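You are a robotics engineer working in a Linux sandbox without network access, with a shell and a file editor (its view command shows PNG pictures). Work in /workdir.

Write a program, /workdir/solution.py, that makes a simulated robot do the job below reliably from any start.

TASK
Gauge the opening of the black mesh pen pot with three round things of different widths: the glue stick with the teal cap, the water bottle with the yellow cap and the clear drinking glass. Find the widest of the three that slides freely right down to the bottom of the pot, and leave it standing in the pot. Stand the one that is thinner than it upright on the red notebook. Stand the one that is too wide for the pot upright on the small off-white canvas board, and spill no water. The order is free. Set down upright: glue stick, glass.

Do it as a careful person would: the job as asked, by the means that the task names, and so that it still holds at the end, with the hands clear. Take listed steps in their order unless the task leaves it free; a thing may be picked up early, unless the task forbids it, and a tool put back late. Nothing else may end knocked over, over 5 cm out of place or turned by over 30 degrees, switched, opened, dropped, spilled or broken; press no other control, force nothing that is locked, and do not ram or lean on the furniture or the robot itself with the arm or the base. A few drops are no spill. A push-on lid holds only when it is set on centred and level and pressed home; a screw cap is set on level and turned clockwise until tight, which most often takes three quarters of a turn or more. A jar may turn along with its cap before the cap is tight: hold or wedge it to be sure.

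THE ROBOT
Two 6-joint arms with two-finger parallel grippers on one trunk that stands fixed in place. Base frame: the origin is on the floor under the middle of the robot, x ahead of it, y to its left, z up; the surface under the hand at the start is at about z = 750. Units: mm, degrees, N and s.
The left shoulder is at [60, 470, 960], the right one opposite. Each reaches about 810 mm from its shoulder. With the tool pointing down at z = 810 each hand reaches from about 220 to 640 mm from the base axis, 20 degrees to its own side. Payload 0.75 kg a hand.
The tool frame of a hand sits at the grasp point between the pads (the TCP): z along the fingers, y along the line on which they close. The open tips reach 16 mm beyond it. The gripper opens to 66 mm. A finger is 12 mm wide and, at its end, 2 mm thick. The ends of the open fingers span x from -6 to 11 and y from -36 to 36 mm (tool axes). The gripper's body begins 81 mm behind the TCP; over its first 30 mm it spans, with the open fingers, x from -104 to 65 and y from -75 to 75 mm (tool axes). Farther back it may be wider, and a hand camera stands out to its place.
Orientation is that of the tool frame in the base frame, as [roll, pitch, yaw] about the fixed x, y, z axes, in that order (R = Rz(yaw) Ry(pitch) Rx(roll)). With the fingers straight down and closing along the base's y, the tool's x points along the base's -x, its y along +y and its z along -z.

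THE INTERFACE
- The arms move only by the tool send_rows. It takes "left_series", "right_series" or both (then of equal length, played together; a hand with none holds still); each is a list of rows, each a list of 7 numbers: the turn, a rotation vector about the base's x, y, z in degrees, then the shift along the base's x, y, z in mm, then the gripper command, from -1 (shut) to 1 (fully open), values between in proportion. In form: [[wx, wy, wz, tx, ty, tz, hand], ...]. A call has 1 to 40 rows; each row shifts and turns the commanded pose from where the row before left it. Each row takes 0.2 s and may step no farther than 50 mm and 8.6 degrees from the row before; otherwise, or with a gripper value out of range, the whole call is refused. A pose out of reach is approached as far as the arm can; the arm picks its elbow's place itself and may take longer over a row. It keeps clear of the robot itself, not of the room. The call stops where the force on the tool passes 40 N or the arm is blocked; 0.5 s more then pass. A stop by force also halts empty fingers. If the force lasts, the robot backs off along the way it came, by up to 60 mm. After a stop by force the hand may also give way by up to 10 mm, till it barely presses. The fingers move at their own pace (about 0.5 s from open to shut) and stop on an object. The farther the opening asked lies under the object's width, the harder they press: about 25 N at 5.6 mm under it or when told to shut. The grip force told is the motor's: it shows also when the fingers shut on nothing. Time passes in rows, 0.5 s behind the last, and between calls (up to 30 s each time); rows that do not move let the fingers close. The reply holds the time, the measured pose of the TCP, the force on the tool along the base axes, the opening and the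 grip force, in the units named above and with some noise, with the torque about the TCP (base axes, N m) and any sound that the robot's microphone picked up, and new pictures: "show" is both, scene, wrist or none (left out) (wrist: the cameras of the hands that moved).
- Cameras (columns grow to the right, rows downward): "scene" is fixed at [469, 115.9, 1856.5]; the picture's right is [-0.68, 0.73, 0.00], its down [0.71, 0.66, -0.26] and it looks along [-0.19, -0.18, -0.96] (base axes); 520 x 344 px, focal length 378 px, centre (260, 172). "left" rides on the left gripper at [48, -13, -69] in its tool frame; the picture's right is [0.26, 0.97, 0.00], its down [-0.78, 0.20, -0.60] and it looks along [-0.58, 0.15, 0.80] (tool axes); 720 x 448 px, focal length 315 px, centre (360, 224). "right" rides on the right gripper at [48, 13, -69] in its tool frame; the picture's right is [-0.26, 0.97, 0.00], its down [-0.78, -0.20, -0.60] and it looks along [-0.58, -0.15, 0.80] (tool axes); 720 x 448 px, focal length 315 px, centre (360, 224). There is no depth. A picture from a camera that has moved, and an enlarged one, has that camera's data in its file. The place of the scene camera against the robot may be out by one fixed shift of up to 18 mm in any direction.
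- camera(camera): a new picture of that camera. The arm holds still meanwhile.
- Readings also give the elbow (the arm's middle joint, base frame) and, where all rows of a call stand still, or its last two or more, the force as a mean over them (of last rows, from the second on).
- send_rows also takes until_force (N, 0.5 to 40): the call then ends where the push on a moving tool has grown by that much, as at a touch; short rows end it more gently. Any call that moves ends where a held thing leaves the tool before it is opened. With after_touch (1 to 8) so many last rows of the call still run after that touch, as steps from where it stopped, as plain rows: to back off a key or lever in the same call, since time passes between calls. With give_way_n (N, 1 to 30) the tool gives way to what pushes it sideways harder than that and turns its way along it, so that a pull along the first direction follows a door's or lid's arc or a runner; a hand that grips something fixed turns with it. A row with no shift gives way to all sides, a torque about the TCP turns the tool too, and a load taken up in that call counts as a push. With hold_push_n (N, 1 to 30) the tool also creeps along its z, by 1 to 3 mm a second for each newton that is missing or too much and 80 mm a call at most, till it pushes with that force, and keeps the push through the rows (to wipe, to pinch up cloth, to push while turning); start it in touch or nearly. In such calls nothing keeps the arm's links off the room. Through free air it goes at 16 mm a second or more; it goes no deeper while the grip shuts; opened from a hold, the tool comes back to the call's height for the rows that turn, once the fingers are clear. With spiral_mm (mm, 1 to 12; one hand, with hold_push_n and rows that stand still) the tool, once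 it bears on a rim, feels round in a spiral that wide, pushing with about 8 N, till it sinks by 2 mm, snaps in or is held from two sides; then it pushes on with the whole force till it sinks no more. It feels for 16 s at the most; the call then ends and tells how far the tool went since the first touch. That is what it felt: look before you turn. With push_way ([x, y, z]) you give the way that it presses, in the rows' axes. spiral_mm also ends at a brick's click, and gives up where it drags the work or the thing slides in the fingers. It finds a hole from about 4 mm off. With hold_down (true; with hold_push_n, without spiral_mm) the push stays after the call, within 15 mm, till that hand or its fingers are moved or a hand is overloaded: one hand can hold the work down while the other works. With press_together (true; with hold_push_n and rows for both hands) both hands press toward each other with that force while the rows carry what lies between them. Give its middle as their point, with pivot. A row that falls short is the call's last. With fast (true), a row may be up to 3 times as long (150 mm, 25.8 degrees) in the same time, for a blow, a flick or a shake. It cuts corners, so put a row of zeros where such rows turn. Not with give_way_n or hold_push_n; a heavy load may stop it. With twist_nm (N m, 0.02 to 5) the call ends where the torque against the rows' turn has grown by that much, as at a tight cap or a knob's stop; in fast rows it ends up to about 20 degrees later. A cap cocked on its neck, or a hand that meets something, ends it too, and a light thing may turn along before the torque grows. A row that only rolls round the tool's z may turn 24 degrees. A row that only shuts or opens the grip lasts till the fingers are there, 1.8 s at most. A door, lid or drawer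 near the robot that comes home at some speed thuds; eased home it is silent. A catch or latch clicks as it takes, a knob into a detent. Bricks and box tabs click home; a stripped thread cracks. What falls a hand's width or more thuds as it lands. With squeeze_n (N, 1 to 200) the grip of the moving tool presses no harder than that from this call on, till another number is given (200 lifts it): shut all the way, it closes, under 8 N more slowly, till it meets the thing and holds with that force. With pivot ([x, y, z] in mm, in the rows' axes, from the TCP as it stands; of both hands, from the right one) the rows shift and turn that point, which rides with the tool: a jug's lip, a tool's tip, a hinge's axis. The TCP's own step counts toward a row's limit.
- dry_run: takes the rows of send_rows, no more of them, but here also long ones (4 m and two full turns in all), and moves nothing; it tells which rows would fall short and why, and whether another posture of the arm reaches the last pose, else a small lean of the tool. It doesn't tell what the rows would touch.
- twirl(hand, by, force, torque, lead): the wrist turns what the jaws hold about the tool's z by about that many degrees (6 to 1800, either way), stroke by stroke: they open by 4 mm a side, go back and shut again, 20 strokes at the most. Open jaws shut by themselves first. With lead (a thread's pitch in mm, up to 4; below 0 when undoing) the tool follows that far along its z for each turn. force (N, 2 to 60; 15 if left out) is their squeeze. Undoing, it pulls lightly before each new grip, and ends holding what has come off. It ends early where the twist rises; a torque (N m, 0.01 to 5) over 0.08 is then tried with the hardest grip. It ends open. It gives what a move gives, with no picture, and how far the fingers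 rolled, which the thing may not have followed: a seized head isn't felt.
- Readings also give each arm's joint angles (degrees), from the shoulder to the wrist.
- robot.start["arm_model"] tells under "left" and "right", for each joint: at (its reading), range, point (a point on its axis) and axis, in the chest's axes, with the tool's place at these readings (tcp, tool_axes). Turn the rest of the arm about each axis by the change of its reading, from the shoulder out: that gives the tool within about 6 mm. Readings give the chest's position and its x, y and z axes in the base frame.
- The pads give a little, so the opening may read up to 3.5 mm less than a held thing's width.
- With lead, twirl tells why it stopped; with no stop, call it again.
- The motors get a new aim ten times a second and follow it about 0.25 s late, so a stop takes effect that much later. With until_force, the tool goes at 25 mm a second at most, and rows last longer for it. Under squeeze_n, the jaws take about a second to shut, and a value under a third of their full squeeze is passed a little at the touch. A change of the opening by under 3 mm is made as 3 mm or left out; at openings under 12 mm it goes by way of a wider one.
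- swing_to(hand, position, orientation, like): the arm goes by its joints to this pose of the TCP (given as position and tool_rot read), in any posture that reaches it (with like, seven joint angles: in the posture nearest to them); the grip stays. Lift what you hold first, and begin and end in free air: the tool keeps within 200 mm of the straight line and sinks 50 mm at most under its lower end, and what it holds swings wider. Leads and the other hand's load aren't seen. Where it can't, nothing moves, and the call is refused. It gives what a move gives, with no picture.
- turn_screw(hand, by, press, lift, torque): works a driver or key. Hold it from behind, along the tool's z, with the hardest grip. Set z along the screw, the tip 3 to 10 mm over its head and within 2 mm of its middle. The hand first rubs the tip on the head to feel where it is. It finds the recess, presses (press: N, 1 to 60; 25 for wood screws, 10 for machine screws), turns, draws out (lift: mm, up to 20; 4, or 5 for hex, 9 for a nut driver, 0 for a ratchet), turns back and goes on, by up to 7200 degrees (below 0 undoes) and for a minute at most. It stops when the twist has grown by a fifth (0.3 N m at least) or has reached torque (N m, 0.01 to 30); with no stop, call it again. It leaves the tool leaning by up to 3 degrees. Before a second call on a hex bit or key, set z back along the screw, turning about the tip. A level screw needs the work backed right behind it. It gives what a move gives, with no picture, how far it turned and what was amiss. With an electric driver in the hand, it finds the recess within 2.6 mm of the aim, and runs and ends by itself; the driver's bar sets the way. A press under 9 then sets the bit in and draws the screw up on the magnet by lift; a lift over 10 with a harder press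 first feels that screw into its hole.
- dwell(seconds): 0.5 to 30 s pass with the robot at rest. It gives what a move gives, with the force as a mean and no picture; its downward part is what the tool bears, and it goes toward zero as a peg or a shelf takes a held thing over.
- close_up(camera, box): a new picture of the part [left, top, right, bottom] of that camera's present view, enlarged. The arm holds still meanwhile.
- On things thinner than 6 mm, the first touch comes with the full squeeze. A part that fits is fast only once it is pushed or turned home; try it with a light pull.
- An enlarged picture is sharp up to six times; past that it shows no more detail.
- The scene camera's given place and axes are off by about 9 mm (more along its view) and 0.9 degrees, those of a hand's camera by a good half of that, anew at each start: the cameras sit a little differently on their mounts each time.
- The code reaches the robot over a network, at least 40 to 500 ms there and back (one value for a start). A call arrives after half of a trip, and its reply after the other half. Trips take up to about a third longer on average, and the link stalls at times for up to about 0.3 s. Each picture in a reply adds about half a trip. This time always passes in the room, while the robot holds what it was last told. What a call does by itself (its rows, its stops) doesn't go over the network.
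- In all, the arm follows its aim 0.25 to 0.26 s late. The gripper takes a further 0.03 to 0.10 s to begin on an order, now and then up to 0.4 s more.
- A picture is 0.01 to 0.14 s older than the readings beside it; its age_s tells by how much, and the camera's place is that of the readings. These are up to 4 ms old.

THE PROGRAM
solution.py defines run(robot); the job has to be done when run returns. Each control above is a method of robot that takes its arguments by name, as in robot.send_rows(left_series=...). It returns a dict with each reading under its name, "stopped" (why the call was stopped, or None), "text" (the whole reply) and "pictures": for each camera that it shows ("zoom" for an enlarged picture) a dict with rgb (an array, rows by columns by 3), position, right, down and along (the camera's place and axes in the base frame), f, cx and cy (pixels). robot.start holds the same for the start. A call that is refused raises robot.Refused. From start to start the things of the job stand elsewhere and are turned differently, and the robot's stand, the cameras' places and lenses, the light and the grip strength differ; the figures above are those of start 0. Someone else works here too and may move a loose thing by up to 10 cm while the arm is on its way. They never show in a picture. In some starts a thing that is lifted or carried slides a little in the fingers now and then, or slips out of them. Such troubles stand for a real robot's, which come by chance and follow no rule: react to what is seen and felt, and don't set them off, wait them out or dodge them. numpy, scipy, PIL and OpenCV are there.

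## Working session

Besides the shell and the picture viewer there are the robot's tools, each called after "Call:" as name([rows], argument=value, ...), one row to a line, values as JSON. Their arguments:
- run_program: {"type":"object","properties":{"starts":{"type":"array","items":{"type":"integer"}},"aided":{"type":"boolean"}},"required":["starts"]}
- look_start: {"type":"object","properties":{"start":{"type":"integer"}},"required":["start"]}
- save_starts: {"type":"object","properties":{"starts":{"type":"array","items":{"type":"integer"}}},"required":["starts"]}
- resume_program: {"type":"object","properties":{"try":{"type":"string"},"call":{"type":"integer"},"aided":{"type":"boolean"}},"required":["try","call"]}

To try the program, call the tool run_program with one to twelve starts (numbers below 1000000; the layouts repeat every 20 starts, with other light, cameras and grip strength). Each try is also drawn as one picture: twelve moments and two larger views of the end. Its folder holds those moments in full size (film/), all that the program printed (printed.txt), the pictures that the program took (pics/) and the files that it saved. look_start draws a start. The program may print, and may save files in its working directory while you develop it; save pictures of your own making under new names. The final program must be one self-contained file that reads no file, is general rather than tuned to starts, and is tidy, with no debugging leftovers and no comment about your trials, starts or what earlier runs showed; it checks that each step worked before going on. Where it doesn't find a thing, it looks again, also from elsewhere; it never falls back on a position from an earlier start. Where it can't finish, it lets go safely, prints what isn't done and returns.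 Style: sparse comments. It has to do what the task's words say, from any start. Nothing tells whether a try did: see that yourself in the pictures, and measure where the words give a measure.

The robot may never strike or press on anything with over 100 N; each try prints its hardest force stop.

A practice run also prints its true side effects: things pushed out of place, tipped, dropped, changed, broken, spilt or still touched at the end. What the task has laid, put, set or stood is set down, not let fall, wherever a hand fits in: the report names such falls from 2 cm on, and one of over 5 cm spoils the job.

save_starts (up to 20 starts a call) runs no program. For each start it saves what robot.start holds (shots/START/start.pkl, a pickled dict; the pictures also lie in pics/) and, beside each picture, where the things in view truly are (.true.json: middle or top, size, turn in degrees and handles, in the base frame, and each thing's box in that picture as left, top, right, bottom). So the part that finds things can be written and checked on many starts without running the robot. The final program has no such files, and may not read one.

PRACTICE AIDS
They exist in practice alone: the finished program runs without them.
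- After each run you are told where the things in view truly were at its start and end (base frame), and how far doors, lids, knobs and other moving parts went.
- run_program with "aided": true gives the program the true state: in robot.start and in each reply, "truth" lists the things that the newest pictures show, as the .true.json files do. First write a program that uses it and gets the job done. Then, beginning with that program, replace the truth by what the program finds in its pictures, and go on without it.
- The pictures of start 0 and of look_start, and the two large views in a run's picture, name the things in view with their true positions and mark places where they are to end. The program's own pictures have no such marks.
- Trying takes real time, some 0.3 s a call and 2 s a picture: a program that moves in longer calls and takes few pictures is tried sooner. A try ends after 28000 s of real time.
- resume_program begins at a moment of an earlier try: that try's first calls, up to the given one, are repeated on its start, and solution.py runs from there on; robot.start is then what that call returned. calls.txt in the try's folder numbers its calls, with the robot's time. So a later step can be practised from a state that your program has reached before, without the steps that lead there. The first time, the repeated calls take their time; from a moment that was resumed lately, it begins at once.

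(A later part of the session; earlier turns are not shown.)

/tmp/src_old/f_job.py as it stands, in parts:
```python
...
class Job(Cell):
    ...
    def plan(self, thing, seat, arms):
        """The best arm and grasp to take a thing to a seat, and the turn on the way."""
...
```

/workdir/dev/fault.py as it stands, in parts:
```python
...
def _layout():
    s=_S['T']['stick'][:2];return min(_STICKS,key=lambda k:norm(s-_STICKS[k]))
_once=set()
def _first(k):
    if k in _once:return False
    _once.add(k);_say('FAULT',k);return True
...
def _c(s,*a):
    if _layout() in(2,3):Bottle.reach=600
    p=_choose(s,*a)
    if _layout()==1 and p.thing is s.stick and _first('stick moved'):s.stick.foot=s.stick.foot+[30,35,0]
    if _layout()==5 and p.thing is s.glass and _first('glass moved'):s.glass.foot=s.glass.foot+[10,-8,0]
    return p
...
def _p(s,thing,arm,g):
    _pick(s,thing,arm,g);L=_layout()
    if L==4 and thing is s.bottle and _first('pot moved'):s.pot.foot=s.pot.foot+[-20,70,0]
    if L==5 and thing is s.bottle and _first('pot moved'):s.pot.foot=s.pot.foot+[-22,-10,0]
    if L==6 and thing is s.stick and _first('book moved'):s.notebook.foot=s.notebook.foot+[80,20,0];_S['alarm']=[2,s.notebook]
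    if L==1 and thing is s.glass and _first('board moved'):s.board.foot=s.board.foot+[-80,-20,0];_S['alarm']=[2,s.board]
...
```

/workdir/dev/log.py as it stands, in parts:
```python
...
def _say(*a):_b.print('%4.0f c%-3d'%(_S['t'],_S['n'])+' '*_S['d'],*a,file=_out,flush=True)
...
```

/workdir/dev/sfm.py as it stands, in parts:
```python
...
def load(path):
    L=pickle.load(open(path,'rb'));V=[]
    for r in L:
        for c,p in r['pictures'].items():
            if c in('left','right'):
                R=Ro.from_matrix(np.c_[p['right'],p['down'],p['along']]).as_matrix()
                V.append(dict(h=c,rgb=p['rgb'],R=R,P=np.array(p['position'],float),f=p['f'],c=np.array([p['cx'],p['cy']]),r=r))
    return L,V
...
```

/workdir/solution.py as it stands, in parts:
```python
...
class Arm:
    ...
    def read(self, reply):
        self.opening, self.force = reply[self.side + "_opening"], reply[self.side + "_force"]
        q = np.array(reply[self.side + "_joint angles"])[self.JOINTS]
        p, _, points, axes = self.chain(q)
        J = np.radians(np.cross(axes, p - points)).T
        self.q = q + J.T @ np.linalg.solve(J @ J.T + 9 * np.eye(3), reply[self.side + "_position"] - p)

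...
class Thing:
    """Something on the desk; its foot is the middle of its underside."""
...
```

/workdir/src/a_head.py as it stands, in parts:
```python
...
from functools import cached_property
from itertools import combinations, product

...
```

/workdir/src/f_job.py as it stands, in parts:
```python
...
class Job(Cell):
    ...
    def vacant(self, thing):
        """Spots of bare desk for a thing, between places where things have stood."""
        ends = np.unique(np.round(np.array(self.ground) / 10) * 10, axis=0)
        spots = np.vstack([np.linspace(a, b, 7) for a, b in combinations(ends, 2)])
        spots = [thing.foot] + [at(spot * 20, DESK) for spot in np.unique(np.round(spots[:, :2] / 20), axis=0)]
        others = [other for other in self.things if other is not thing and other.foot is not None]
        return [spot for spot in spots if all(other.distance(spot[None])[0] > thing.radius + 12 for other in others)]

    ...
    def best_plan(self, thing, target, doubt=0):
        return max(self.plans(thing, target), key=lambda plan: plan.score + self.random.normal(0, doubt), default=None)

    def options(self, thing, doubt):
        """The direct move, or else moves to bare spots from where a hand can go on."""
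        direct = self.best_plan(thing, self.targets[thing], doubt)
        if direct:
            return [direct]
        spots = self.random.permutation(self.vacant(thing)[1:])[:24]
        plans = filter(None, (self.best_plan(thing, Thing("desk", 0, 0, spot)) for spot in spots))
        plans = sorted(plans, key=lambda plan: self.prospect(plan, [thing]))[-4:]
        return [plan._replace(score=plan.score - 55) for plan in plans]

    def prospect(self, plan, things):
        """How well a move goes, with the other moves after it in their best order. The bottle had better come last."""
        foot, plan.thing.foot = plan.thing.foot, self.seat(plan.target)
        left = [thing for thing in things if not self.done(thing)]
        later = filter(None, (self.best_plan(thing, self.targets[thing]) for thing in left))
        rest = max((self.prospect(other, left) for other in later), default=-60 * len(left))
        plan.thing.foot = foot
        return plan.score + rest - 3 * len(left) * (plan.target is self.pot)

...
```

```bash
cd /workdir && for s in 161 164 165; do echo == $s; grep -E "FAULT|choose|PRINT" runs/031_start$s/out.txt | cut -c1-150 | head -9; done; echo; grep -vE "check_hold|~|settle" runs/031_start166/out.txt | cut -c1-200 | head -40; grep -E "choose|relocate" runs/031_start16[23]/out.txt | cut -c1-170
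```

```text
== 161
  59 c28  choose (glue stick glass water bottle) 0 -> plan(glue stick 34 left cost 1.2 > notebook) 
  59 c28  FAULT stick moved
  97 c31  PRINT Looking again: the glue stick is not where it was
 174 c64  choose (glue stick glass water bottle) 1 -> plan(glue stick 33 left cost 1.6 > notebook) 
 333 c132 choose (glass water bottle) 1 -> plan(glass 34 right cost 0.8 > canvas board) 
 481 c195 choose (water bottle) 1 -> plan(water bottle -26 right cost 0.0 > desk) 
 636 c259 choose (water bottle) 1 -> plan(water bottle -20 right cost 0.0 > desk) 
 790 c325 choose (water bottle) 1 -> plan(water bottle -20 right cost 0.0 > desk) 
 942 c391 choose (water bottle) 1 -> plan(water bottle -20 right cost 0.0 > desk) 
== 164
  63 c28  choose (glue stick glass water bottle) 0 -> plan(glue stick 35 left cost 0.0 > notebook) 
 237 c96  choose (glass water bottle) 0 -> plan(glass 35 right cost 0.0 > canvas board) 
 392 c162 choose (water bottle) 0 -> plan(water bottle -20 right cost 0.0 > desk) 
 549 c225 choose (water bottle) 0 -> plan(water bottle -20 right cost 0.0 > desk) 
 704 c289 choose (water bottle) 0 -> plan(water bottle -20 right cost 0.0 > desk) 
 863 c356 choose (water bottle) 0 -> plan(water bottle -20 right cost 0.0 > desk) 
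1027 c426 choose (water bottle) 0 -> plan(water bottle -20 right cost 0.0 > desk) 
1188 c494 choose (water bottle) 0 -> plan(water bottle -20 right cost 0.0 > desk) 
1348 c561 choose (water bottle) 0 -> plan(water bottle -21 right cost 0.0 > desk) 
== 165
  56 c28  choose (glue stick glass water bottle) 0 -> plan(glue stick 34 left cost 1.0 > notebook) 
 207 c92  choose (glass water bottle) 0 -> plan(glass 30 right cost 3.0 > canvas board) 
 350 c160 choose (water bottle) 0 -> plan(water bottle -22 right cost 0.0 > desk) 
 494 c227 choose (water bottle) 0 -> plan(water bottle -20 right cost 0.0 > desk) 
 638 c294 choose (water bottle) 0 -> plan(water bottle -20 right cost 0.0 > desk) 
 781 c360 choose (water bottle) 0 -> plan(water bottle -20 right cost 0.0 > desk) 
 927 c427 choose (water bottle) 0 -> plan(water bottle -20 right cost 0.0 > desk) 
1072 c494 choose (water bottle) 0 -> plan(water bottle -20 right cost 0.0 > desk) 
1215 c560 choose (water bottle) 0 -> plan(water bottle -20 right cost 0.0 > desk) 

  63 c28  locate ->  stick [307.1 211.3 751.1] ottle [348.  -43.6 749.5] glass [247.8 -41.9 750. ] n pot [408.  112.9 750. ] ebook [311. 356. 750.] board [ 387. -248.  750.]
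   TRUE stick [314 208 750   0] book [318 358 750   0] bottle [354 -47 750   0] pot [415 109 750   0] glass [253 -44 750   0] board [ 391 -251  750    0]
  63 c28  gauge [18] -> {<<run_path>.Stick object at 0x7f88e65f16a0>: <<run_path>.Flat object at 0x7f88e65f1be0>, <<run_path>.Glass object at 0x7f88e65f1940>: <<run_path>.Flat object at 0x7f88e6596990
  63 c28  choose (glue stick glass water bottle) 0 -> plan(glue stick 34 left cost 0.6 > notebook) 
 103 c33     disturbed left glue stick -> () ttle 0.06 lass 0.00  pot 0.06 book 0.08 oard 0.04
 103 c33    confirm left glue stick -> [306.1 213.3 751.1] [-1.  2.  3.]0.27
 107 c36     disturbed left glue stick -> () ttle 0.08 lass 0.00  pot 0.07 book 0.08 oard 0.04
 107 c36    confirm left glue stick -> [307.1 212.3 751.1] [ 1. -1.  0.]0.31
 114 c39   pick glue stick left grasp ->  
 114 c39   FAULT book moved
 117 c41   carry left [391. 376. 784.]  ( ) -> False 
 122 c44    disturbed left glue stick -> () ttle 0.09 lass 0.00  pot 0.10 book 0.05 oard 0.03
 127 c47    disturbed left glue stick -> () ttle 0.10 lass 0.00  pot 0.10 book 0.08 oard 0.04
 132 c50    disturbed left glue stick -> () ttle 0.11 lass 0.00  pot 0.10 book 0.08 oard 0.03
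 162 c63     locate ->  stick [308.4 213.1 751.1] ottle [348.  -43.6 749.5] glass [247.8 -41.9 750. ] n pot [408.  112.9 750. ] ebook None board [ 387. -248.  750.]
   TRUE stick [403 371 781   1] book [318 358 750   0] bottle [354 -47 750   0] pot [415 109 750   0] glass [253 -44 750   0] board [ 391 -251  750    0]
 162 c63    relocate TROUBLE the notebook is out of sight
 162 c63   carry TROUBLE the notebook is out of sight
 162 c63  deliver TROUBLE the notebook is out of sight
 162 c63  PRINT Looking again: the notebook is out of sight
 172 c65   carry left [360.  240.  783.5]  -> True 
 187 c73   lower left [360. 240. 750.]  -> 1.6 
 194 c75   release left ->  
 194 c75  put_down left ->  
 271 c107 locate ->  stick [360.8 238.1 752.3] ottle [348.1 -43.2 750.3] glass [247.8 -41.2 750. ] n pot [408.9 113.  750. ] ebook [311. 356. 750.] board [ 387. -248.  750.]
   TRUE stick [367 235 750   0] book [318 358 750   0] bottle [354 -47 750   0] pot [415 109 750   0] glass [253 -44 750   0] board [ 391 -251  750    0]
 271 c107 choose (glue stick glass water bottle) 1 -> plan(glue stick 34 left cost 1.2 > notebook) 
 306 c112    disturbed left glue stick -> () ttle 0.06 lass 0.00  pot 0.06 book 0.02 oard 0.03
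 306 c112   confirm left glue stick -> [358.8 239.1 752.3] [-2.  1.  3.]0.27
 310 c115    disturbed left glue stick -> () ttle 0.06 lass 0.00  pot 0.07 book 0.02 oard 0.03
 310 c115   confirm left glue stick -> [358.8 239.1 752.3] [0. 0. 1.]0.30
 327 c124  pick glue stick left grasp ->  
 331 c126  carry left [311. 356. 784.]  ( ) -> False 
 333 c129   disturbed left glue stick -> () ttle 0.07 lass 0.00  pot 0.08 book 0.03 oard 0.04
 339 c132   disturbed left glue stick -> () ttle 0.09 lass 0.00  pot 0.09 book 0.03 oard 0.05
 344 c135   disturbed left glue stick -> () ttle 0.09 lass 0.00  pot 0.08 book 0.04 oard 0.05
 344 c135  carry left [311. 356. 784.]  ( ) -> True 
 358 c142  lower left [311. 356. 763.]  -> 1.1 
 358 c143  disturbed left glue stick -> () ttle 0.08 lass 0.00  pot 0.10 book 0.02 oard 0.04
 366 c145  release left ->  
runs/031_start162/out.txt:  54 c28  choose (glue stick glass water bottle) 0 -> plan(water bottle -30 right cost 0.0 > desk) 
runs/031_start162/out.txt: 218 c96  choose (glue stick glass water bottle) 0 -> plan(glue stick 33 left cost 2.4 > notebook) 
runs/031_start162/out.txt: 358 c160 choose (glass water bottle) 0 -> plan(glass 35 right cost 0.0 > canvas board) 
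runs/031_start162/out.txt: 491 c230 choose (water bottle) 0 -> plan(water bottle 21 left cost 0.0 > pen pot) 
runs/031_start163/out.txt:  53 c28  choose (glue stick glass water bottle) 0 -> plan(water bottle -27 right cost 0.0 > desk) 
runs/031_start163/out.txt: 206 c91  choose (glue stick glass water bottle) 0 -> plan(water bottle -27 right cost 0.0 > desk) 
runs/031_start163/out.txt: 362 c156 choose (glue stick glass water bottle) 0 -> plan(water bottle -27 right cost 0.0 > desk) 
runs/031_start163/out.txt: 518 c220 choose (glue stick glass water bottle) 0 -> plan(glue stick 34 left cost 1.0 > notebook) 
runs/031_start163/out.txt: 653 c288 choose (glass water bottle) 0 -> plan(glass 35 right cost 0.0 > canvas board) 
runs/031_start163/out.txt: 774 c353 choose (water bottle) 0 -> plan(water bottle 18 left cost 0.0 > pen pot) 
```

```bash
cd /workdir && python3 - <<'EOF'
p='src/f_job.py';s=open(p).read()
old=s[s.index("        spots = self.random.permutation(self.vacant(thing)[1:])[:24]"):s.index("    def prospect(")]
new='''        spots = self.random.permutation(self.vacant(thing)[1:])[:80]
        plans = filter(None, (self.best_plan(thing, Thing("desk", 0, 0, spot)) for spot in spots))
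        useful = (plan for plan in plans if self.prospect(plan, [thing]) > plan.score - 60)
        return [plan._replace(score=plan.score - 55) for plan in islice(useful, 5)]

'''
s=s.replace(old,new);open(p,'w').write(s)
p='src/a_head.py';s=open(p).read()
s=s.replace("combinations, product","combinations, islice, product");open(p,'w').write(s)
p='dev/fault.py';s=open(p).read()
s=s.replace("    s=_S['T']['stick'][:2];return","    s=_S.setdefault('stick0',_S['T']['stick'][:2]);return")
s+='''
_play=Job.play
def _pl(s,rows,**k):
    for arm in rows:
        if arm.load and arm.load.thing is s.stick and _layout() in (0,1,6,18) and len(rows[arm])>9 and abs(np.array(rows[arm])[:,3:5].sum(0)).max()>25 and _first('drop'):
            r=[list(x) for x in rows[arm]];n=int(np.random.default_rng().integers(0,len(r)-4));_say('row',n,len(r))
            for x in r[n:n+8]:x[6]=2*(arm.opening+10)/66-1
            rows={arm:r}
    return _play(s,rows,**k)
Job.play=_pl
_loc=Job.choose
def _stop(s,*a):
    if 'drop' in _once:raise KeyError('enough')
    return _loc(s,*a)
Job.choose=_stop
'''
s=s.replace("    if _layout()==1 and p.thing is s.stick and _first('stick moved')","    if 0 and _first('stick moved')").replace("if L==6 and","if 0 and")
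open(p,'w').write(s)
EOF
cat src/*.py dev/log.py dev/fault.py > solution.py
```

```text
(no output)
```

Call:
run_program(starts=[160,161,166,178,163,164,165], aided=true)

```text
start 160: the program ran to its end; ended at 245 s after 108 calls; force stops 0; side effects: glue stick tipped; glue stick was dropped, not set down; picture: runs/032_start160/film.png
truly, at the start (base frame, mm): glue stick middle [527.0, 86.0, 798.0], turned 151.0 degrees; notebook middle [434.0, 262.0, 756.0], turned 58.0 degrees; water bottle middle [551.0, -213.0, 856.0], turned -4.0 degrees; pen pot middle [412.0, -69.0, 799.0], turned -174.0 degrees; brush water glass middle [424.0, -257.0, 796.0], turned 7.0 degrees; small canvas board middle [380.0, -470.0, 751.0], turned -35.0 degrees; lid middle [551.0, -213.0, 960.0], turned -4.0 degrees; white eraser middle [630.0, -355.0, 756.0], turned -65.0 degrees; clear ruler middle [665.0, -121.0, 764.0], turned 92.0 degrees; short yellow pencil middle [676.0, -101.0, 768.0], turned 71.0 degrees; green soft lead pencil middle [595.0, -500.0, 754.0], turned 86.0 degrees; drawing of the hut middle [705.0, -100.0, 763.0], its own corners [[810.0, -248.0, 763.0], [810.0, 49.0, 763.0], [600.0, 48.0, 763.0], [600.0, -249.0, 763.0]], 100% lying open; green writing pad middle [710.0, -102.0, 761.0], turned 93.0 degrees; art brush middle [615.0, 300.0, 755.0], turned -91.0 degrees
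truly, at the end (base frame, mm): glue stick middle [652.0, 210.0, 763.0], turned -155.0 degrees; notebook middle [434.0, 262.0, 756.0], turned 57.0 degrees; water bottle middle [551.0, -213.0, 856.0], turned -4.0 degrees; pen pot middle [412.0, -69.0, 799.0], turned -174.0 degrees; brush water glass middle [424.0, -257.0, 796.0], turned 7.0 degrees; small canvas board middle [380.0, -470.0, 751.0], turned -35.0 degrees; lid middle [551.0, -213.0, 960.0], turned -4.0 degrees; white eraser middle [630.0, -355.0, 756.0], turned -65.0 degrees; art brush middle [623.0, 305.0, 754.0], turned -63.0 degrees; lamp shade middle [734.0, -58.0, 1272.0], turned to -0.0 degrees (shut -50.0, open 50.0)
truly, parts that move: lamp shade turns from -50 (shut) to 50 (open) degrees: -0 at the start, -0 to -0 on the way, -0 at the end; watercolour box lid turns from 0 (shut) to 115 (open) degrees: 115 at the start, 115 to 115 on the way, 115 at the end
Looking again: the glue stick has slipped out
CRASH

start 161: the program ran to its end; ended at 276 s after 109 calls; force stops 0; side effects: glue stick tipped; picture: runs/032_start161/film.png
truly, at the start (base frame, mm): glue stick middle [402.0, 141.0, 798.0], turned 16.0 degrees; notebook middle [462.0, 358.0, 756.0], turned -114.0 degrees; water bottle middle [388.0, -14.0, 856.0], turned -161.0 degrees; pen pot middle [512.0, 24.0, 799.0], turned -110.0 degrees; brush water glass middle [511.0, -241.0, 796.0], turned -130.0 degrees; small canvas board middle [463.0, -389.0, 751.0], turned -100.0 degrees; lid middle [388.0, -14.0, 960.0], turned -161.0 degrees; white eraser middle [630.0, -305.0, 756.0], turned -65.0 degrees; clear ruler middle [665.0, -71.0, 764.0], turned 92.0 degrees; green soft lead pencil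 middle [595.0, -450.0, 754.0], turned 86.0 degrees; short yellow pencil middle [676.0, -51.0, 768.0], turned 71.0 degrees; art brush middle [615.0, 350.0, 755.0], turned -91.0 degrees
truly, at the end (base frame, mm): glue stick middle [409.0, 176.0, 763.0], turned -15.0 degrees; notebook middle [462.0, 358.0, 756.0], turned -114.0 degrees; water bottle middle [388.0, -14.0, 856.0], turned -161.0 degrees; pen pot middle [512.0, 24.0, 799.0], turned -110.0 degrees; brush water glass middle [511.0, -241.0, 796.0], turned -130.0 degrees; small canvas board middle [463.0, -389.0, 751.0], turned -100.0 degrees; lid middle [388.0, -14.0, 960.0], turned -161.0 degrees; art brush middle [615.0, 350.0, 755.0], turned -91.0 degrees; art brush middle [655.0, 350.0, 755.0], turned -88.0 degrees
truly, parts that move: lamp shade turns from -50 (shut) to 50 (open) degrees: -0 at the start, -0 to -0 on the way, -0 at the end
Looking again: the glue stick has slipped out
CRASH

start 166: the program ran to its end; ended at 205 s after 77 calls; force stops 0; side effects: none; picture: runs/032_start166/film.png
truly, at the start (base frame, mm): glue stick middle [314.0, 208.0, 798.0], turned -47.0 degrees; notebook middle [318.0, 358.0, 756.0], turned -82.0 degrees; water bottle middle [354.0, -47.0, 856.0], turned -104.0 degrees; pen pot middle [415.0, 109.0, 799.0], turned -25.0 degrees; brush water glass middle [253.0, -44.0, 796.0], turned 162.0 degrees; small canvas board middle [391.0, -251.0, 751.0], turned -120.0 degrees; lid middle [354.0, -47.0, 960.0], turned -104.0 degrees; clear ruler middle [565.0, -21.0, 764.0], turned 92.0 degrees; short yellow pencil middle [576.0, -1.0, 768.0], turned 71.0 degrees; art brush middle [515.0, 400.0, 755.0], turned -91.0 degrees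; drawing of the hut middle [605.0, 0.0, 763.0], its own corners [[710.0, -148.0, 763.0], [710.0, 149.0, 763.0], [500.0, 148.0, 763.0], [500.0, -149.0, 763.0]], 100% lying open; white eraser middle [530.0, -255.0, 756.0], turned -65.0 degrees; green writing pad middle [610.0, -2.0, 761.0], turned 93.0 degrees
truly, at the end (base frame, mm): glue stick middle [314.0, 207.0, 798.0], turned -46.0 degrees; notebook middle [318.0, 358.0, 756.0], turned -82.0 degrees; water bottle middle [354.0, -47.0, 856.0], turned -104.0 degrees; pen pot middle [415.0, 109.0, 799.0], turned -25.0 degrees; brush water glass middle [253.0, -44.0, 796.0], turned 162.0 degrees; small canvas board middle [391.0, -251.0, 751.0], turned -120.0 degrees; lid middle [354.0, -47.0, 960.0], turned -104.0 degrees; art brush middle [515.0, 400.0, 755.0], turned -91.0 degrees; green soft lead pencil middle [495.0, -400.0, 754.0], turned 86.0 degrees; white eraser middle [530.0, -255.0, 756.0], turned -65.0 degrees; art brush middle [555.0, 400.0, 755.0], turned -88.0 degrees; even-sided set square middle [633.0, -435.0, 751.0], turned -86.0 degrees; protractor middle [636.0, -303.0, 751.0], turned -98.0 degrees; watercolour box middle [655.0, 385.0, 757.0], turned -90.0 degrees; long set square middle [549.0, -566.0, 751.0], turned -86.0 degrees; watercolour box lid middle [729.0, 385.0, 813.0], turned to 115.0 degrees (shut 0.0, open 115.0)
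truly, parts that move: watercolour box lid turns from 0 (shut) to 115 (open) degrees: 115 at the start, 115 to 115 on the way, 115 at the end
Looking again: the glue stick has slipped out
CRASH

start 178: the program ran to its end; ended at 173 s after 77 calls; force stops 0; side effects: none; picture: runs/032_start178/film.png
truly, at the start (base frame, mm): glue stick middle [372.0, 171.0, 798.0], turned -115.0 degrees; notebook middle [361.0, 439.0, 756.0], turned 12.0 degrees; water bottle middle [340.0, -35.0, 856.0], turned 20.0 degrees; pen pot middle [329.0, 76.0, 799.0], turned 162.0 degrees; brush water glass middle [417.0, -149.0, 796.0], turned -88.0 degrees; small canvas board middle [396.0, -344.0, 751.0], turned 153.0 degrees; lid middle [340.0, -35.0, 960.0], turned 20.0 degrees; white eraser middle [530.0, -255.0, 756.0], turned -65.0 degrees; clear ruler middle [565.0, -21.0, 764.0], turned 92.0 degrees; art brush middle [515.0, 400.0, 755.0], turned -91.0 degrees; short yellow pencil middle [576.0, -1.0, 768.0], turned 71.0 degrees; lamp shade middle [634.0, 42.0, 1272.0], turned to -0.0 degrees (shut -50.0, open 50.0); art brush middle [555.0, 400.0, 755.0], turned -88.0 degrees; drawing of the hut middle [605.0, 0.0, 763.0], its own corners [[710.0, -148.0, 763.0], [710.0, 149.0, 763.0], [500.0, 148.0, 763.0], [500.0, -149.0, 763.0]], 100% lying open; green writing pad middle [610.0, -2.0, 761.0], turned 93.0 degrees; green soft lead pencil middle [495.0, -400.0, 754.0], turned 86.0 degrees
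truly, at the end (base frame, mm): glue stick middle [383.0, 171.0, 798.0], turned -110.0 degrees; notebook middle [361.0, 439.0, 756.0], turned 12.0 degrees; water bottle middle [340.0, -35.0, 856.0], turned 20.0 degrees; pen pot middle [329.0, 76.0, 799.0], turned 162.0 degrees; brush water glass middle [417.0, -149.0, 796.0], turned -88.0 degrees; small canvas board middle [396.0, -344.0, 751.0], turned 153.0 degrees; lid middle [340.0, -35.0, 960.0], turned 20.0 degrees; art brush middle [515.0, 400.0, 755.0], turned -91.0 degrees; green soft lead pencil middle [495.0, -400.0, 754.0], turned 86.0 degrees; art brush middle [555.0, 400.0, 755.0], turned -88.0 degrees; white eraser middle [530.0, -255.0, 756.0], turned -65.0 degrees; lamp shade middle [634.0, 42.0, 1272.0], turned to -0.0 degrees (shut -50.0, open 50.0); even-sided set square middle [633.0, -435.0, 751.0], turned -86.0 degrees; protractor middle [636.0, -303.0, 751.0], turned -98.0 degrees; lamp arm middle [801.0, 316.0, 1195.0], turned to -0.0 degrees (shut -25.0, open 45.0); long set square middle [549.0, -566.0, 751.0], turned -86.0 degrees
truly, parts that move: lamp shade turns from -50 (shut) to 50 (open) degrees: -0 at the start, -0 to -0 on the way, -0 at the end; lamp arm turns from -25 (shut) to 45 (open) degrees: -0 at the start, -0 to -0 on the way, -0 at the end; watercolour box lid turns from 0 (shut) to 115 (open) degrees: 115 at the start, 115 to 115 on the way, 115 at the end
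Looking again: the glue stick has slipped out
CRASH

start 163: the program ran to its end; ended at 641 s after 304 calls; force stops 0; side effects: none; picture: runs/032_start163/film.png
truly, at the start (base frame, mm): glue stick middle [409.0, 149.0, 798.0], turned 41.0 degrees; notebook middle [428.0, 374.0, 756.0], turned -52.0 degrees; water bottle middle [409.0, -63.0, 856.0], turned -91.0 degrees; pen pot middle [456.0, 72.0, 799.0], turned -84.0 degrees; brush water glass middle [448.0, -194.0, 796.0], turned 5.0 degrees; small canvas board middle [366.0, -379.0, 751.0], turned 41.0 degrees; lid middle [409.0, -63.0, 960.0], turned -91.0 degrees; clear ruler middle [665.0, -71.0, 764.0], turned 92.0 degrees; short yellow pencil middle [676.0, -51.0, 768.0], turned 71.0 degrees; white eraser middle [630.0, -305.0, 756.0], turned -65.0 degrees
truly, at the end (base frame, mm): glue stick middle [433.0, 368.0, 811.0], turned 68.0 degrees; notebook middle [428.0, 374.0, 756.0], turned -52.0 degrees; water bottle middle [457.0, 71.0, 860.0], turned -70.0 degrees; pen pot middle [457.0, 71.0, 799.0], turned -84.0 degrees; brush water glass middle [368.0, -379.0, 799.0], turned -10.0 degrees; small canvas board middle [366.0, -379.0, 751.0], turned 41.0 degrees; lid middle [457.0, 71.0, 964.0], turned -70.0 degrees; art brush middle [615.0, 350.0, 755.0], turned -91.0 degrees; white eraser middle [630.0, -305.0, 756.0], turned -65.0 degrees; green soft lead pencil middle [595.0, -450.0, 754.0], turned 86.0 degrees; art brush middle [655.0, 350.0, 755.0], turned -88.0 degrees
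truly, parts that move: left table drawer slides from 0 (shut) to 320 (open) mm: 0 at the start, 0 to 0 on the way, 0 at the end; right table drawer slides from 0 (shut) to 320 (open) mm: 0 at the start, 0 to 0 on the way, 0 at the end; watercolour box lid turns from 0 (shut) to 115 (open) degrees: 115 at the start, 115 to 115 on the way, 115 at the end; lamp shade turns from -50 (shut) to 50 (open) degrees: -0 at the start, -0 to -0 on the way, -0 at the end; lamp arm turns from -25 (shut) to 45 (open) degrees: -0 at the start, -0 to -0 on the way, -0 at the end

start 164: the program ran to its end; ended at 653 s after 274 calls; force stops 0; side effects: none; picture: runs/032_start164/film.png
truly, at the start (base frame, mm): glue stick middle [426.0, 145.0, 798.0], turned 65.0 degrees; notebook middle [415.0, 431.0, 756.0], turned -108.0 degrees; water bottle middle [353.0, -39.0, 856.0], turned 76.0 degrees; pen pot middle [484.0, 11.0, 799.0], turned 95.0 degrees; brush water glass middle [417.0, -158.0, 796.0], turned -77.0 degrees; small canvas board middle [355.0, -354.0, 751.0], turned 9.0 degrees; lid middle [353.0, -39.0, 960.0], turned 76.0 degrees; art brush middle [565.0, 400.0, 755.0], turned -91.0 degrees; white eraser middle [580.0, -255.0, 756.0], turned -65.0 degrees; art brush middle [605.0, 400.0, 755.0], turned -88.0 degrees; short yellow pencil middle [626.0, -1.0, 768.0], turned 71.0 degrees; clear ruler middle [615.0, -21.0, 764.0], turned 92.0 degrees; lamp shade middle [684.0, 42.0, 1272.0], turned to -0.0 degrees (shut -50.0, open 50.0); drawing of the hut middle [655.0, 0.0, 763.0], its own corners [[760.0, -148.0, 763.0], [760.0, 149.0, 763.0], [550.0, 148.0, 763.0], [550.0, -149.0, 763.0]], 100% lying open; green writing pad middle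 [660.0, -2.0, 761.0], turned 93.0 degrees; green soft lead pencil middle [545.0, -400.0, 754.0], turned 86.0 degrees
truly, at the end (base frame, mm): glue stick middle [417.0, 429.0, 811.0], turned 100.0 degrees; notebook middle [415.0, 431.0, 756.0], turned -108.0 degrees; water bottle middle [487.0, 10.0, 860.0], turned 89.0 degrees; pen pot middle [485.0, 11.0, 799.0], turned 95.0 degrees; brush water glass middle [354.0, -352.0, 799.0], turned -101.0 degrees; small canvas board middle [355.0, -354.0, 751.0], turned 9.0 degrees; lid middle [487.0, 10.0, 964.0], turned 89.0 degrees; art brush middle [565.0, 400.0, 755.0], turned -91.0 degrees; green soft lead pencil middle [545.0, -400.0, 754.0], turned 86.0 degrees; art brush middle [605.0, 400.0, 755.0], turned -88.0 degrees; white eraser middle [580.0, -255.0, 756.0], turned -65.0 degrees
truly, parts that move: lamp shade turns from -50 (shut) to 50 (open) degrees: -0 at the start, -0 to -0 on the way, -0 at the end; watercolour box lid turns from 0 (shut) to 115 (open) degrees: 115 at the start, 115 to 115 on the way, 115 at the end; shavings drawer slides from 0 (shut) to 50 (open) mm: 0 at the start, 0 to 0 on the way, 0 at the end; lamp switch slides from 0 (shut) to 3 (open) mm: -0 at the start, -0 to -0 on the way, -0 at the end; lamp arm turns from -25 (shut) to 45 (open) degrees: -0 at the start, -0 to -0 on the way, -0 at the end

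start 165: the program ran to its end; ended at 568 s after 262 calls; force stops 0; side effects: none; picture: runs/032_start165/film.png
truly, at the start (base frame, mm): glue stick middle [480.0, 115.0, 798.0], turned -143.0 degrees; notebook middle [411.0, 309.0, 756.0], turned 33.0 degrees; water bottle middle [506.0, -165.0, 856.0], turned 49.0 degrees; pen pot middle [484.0, -3.0, 799.0], turned 170.0 degrees; brush water glass middle [393.0, -133.0, 796.0], turned 127.0 degrees; small canvas board middle [475.0, -334.0, 751.0], turned -6.0 degrees; lid middle [506.0, -165.0, 960.0], turned 49.0 degrees
truly, at the end (base frame, mm): glue stick middle [414.0, 306.0, 811.0], turned -127.0 degrees; notebook middle [411.0, 309.0, 756.0], turned 33.0 degrees; water bottle middle [487.0, -5.0, 860.0], turned 61.0 degrees; pen pot middle [485.0, -4.0, 799.0], turned 170.0 degrees; brush water glass middle [475.0, -335.0, 799.0], turned 98.0 degrees; small canvas board middle [475.0, -334.0, 751.0], turned -6.0 degrees; lid middle [487.0, -5.0, 964.0], turned 61.0 degrees; art brush middle [615.0, 300.0, 755.0], turned -91.0 degrees; white eraser middle [630.0, -355.0, 756.0], turned -65.0 degrees; art brush middle [655.0, 300.0, 755.0], turned -88.0 degrees; green soft lead pencil middle [595.0, -500.0, 754.0], turned 86.0 degrees
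truly, parts that move: lamp shade turns from -50 (shut) to 50 (open) degrees: -0 at the start, -0 to -0 on the way, -0 at the end; watercolour box lid turns from 0 (shut) to 115 (open) degrees: 115 at the start, 115 to 115 on the way, 115 at the end
```

```bash
cd /workdir && for s in 160 161 166 178; do echo == $s; grep -A9 "FAULT drop" runs/032_start$s/out.txt | cut -c1-130; done; grep -A6 "FAULT" runs/032_start16[45]/out.txt | cut -c19-170 | grep -v check_hold | head -20; grep -E "align|relocate" runs/032_start16[45]/out.txt | cut -c6-150
```

```text
== 160
 100 c42    FAULT drop
 100 c42    row 0 15
 104 c43       ~ stick [652 210 748  90] 
 104 c43   carry TROUBLE the glue stick has slipped out
 104 c43  deliver TROUBLE the glue stick has slipped out
 104 c43  PRINT Looking again: the glue stick has slipped out
 111 c45   release left ->  
 111 c45  put_down left ->  
 178 c78  locate ->  stick None ottle [ 553.8 -216.5  750.2] glass [ 425.9 -260.8  750. ] n pot [414.1 -71.9 750. ] ebook [439. 26
   TRUE stick [652 210 748  90] book [434 262 750   0] bottle [ 551 -213  750    0] pot [412 -69 750   0] glass [ 424 -257  750   
== 161
 112 c42    FAULT drop
 112 c42    row 4 13
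 117 c43       ~ stick [409 176 745  90] 
 117 c43   carry TROUBLE the glue stick has slipped out
 117 c43  deliver TROUBLE the glue stick has slipped out
 117 c43  PRINT Looking again: the glue stick has slipped out
 123 c45   release left ->  
 123 c45  put_down left ->  
 198 c78  locate ->  stick None ottle [384.3 -16.3 749.7] glass [ 505.9 -243.9  750. ] n pot [507.  21. 750.] ebook [459. 352. 750
   TRUE stick [409 176 745  90] book [462 358 750   0] bottle [388 -14 750   0] pot [512  24 750   0] glass [ 511 -241  750    0] 
== 166
 117 c42    FAULT drop
 117 c42    row 3 12
 122 c43       ~ stick [314 207 750   0] 
 122 c43   carry TROUBLE the glue stick has slipped out
 122 c43  deliver TROUBLE the glue stick has slipped out
 122 c43  PRINT Looking again: the glue stick has slipped out
 129 c45   release left ->  
 129 c45  put_down left ->  
 204 c77  locate ->  stick [306.9 210.3 752.4] ottle [347.2 -44.4 750. ] glass [246.7 -42.1 750. ] n pot [408. 112. 750.] ebook [3
   TRUE stick [314 207 750   0] book [318 358 750   0] bottle [354 -47 750   0] pot [415 109 750   0] glass [253 -44 750   0] boar
== 178
  98 c42    FAULT drop
  98 c42    row 1 15
 102 c43       ~ stick [383 171 750   0] 
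 102 c43   carry TROUBLE the glue stick has slipped out
 102 c43  deliver TROUBLE the glue stick has slipped out
 102 c43  PRINT Looking again: the glue stick has slipped out
 108 c45   release left ->  
 108 c45  put_down left ->  
 173 c77  locate ->  stick [385.  173.6 750. ] ottle [342.8 -32.7 750.1] glass [ 420.2 -146.1  750. ] n pot [331.   80.6 750. ] eb
   TRUE stick [383 171 750   0] book [361 439 750   0] bottle [340 -35 750   0] pot [329  76 750   0] glass [ 417 -149  750    0] 
out.txt: 432 c181  FAULT pot moved
out.txt- 436 c182      ~ bottle [349 -41 793   3] 
out.txt- 441 c184      ~ bottle [351 -43 869   3] 
out.txt- 446 c186      ~ bottle [386  -3 872   2] 

out.txt: 251 c109  FAULT pot moved
out.txt- 255 c110      ~ bottle [ 505 -167  797    2] 
out.txt- 259 c112      ~ bottle [ 508 -164  873    1] 
out.txt- 263 c114      ~ bottle [ 492 -113  874    1] 

out.txt: 440 c198 FAULT glass moved
out.txt- 453 c202    disturbed right glass -> () tick 0.03 ttle 0.04  pot 0.03 book 0.03 oard 0.01
out.txt- 453 c202   confirm right glass -> [ 395.1 -133.1  750. ] [-5.  9.  3.]0.28
out.txt- 456 c205    disturbed right glass -> () tick 0.03 ttle 0.04  pot 0.03 book 0.03 oard 0.01
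out.txt- 456 c205   confirm right glass -> [ 393.1 -132.1  750. ] [-2.  1. -2.]0.31
out.txt- 460 c206   settle ->  err [-2.  -0.2  0. ] 0.4 calls 0
out.txt- 462 c207      ~ glass [ 393 -131  750    1] MOVED 2
032_start164/out.txt: 470 c197  align left -> False [-1.6 -0.8] true [ 29. -68.]
032_start164/out.txt: 500 c210  relocate left (pen pot) -> True 
032_start164/out.txt: 525 c220  align left -> True [9.2 2.5] true [9. 4.]
032_start165/out.txt: 283 c124  align right -> False [-1.4 -1.5] true [26.  6.]
032_start165/out.txt: 307 c135  relocate right (pen pot) -> True 
032_start165/out.txt: 325 c143  align right -> True [ 3.9 -1.8] true [ 3. -2.]
```

```bash
cd /workdir && cat src/*.py dev/log.py > solution.py && rm -rf runs/012_* runs/031_*
```

```text
(no output)
```

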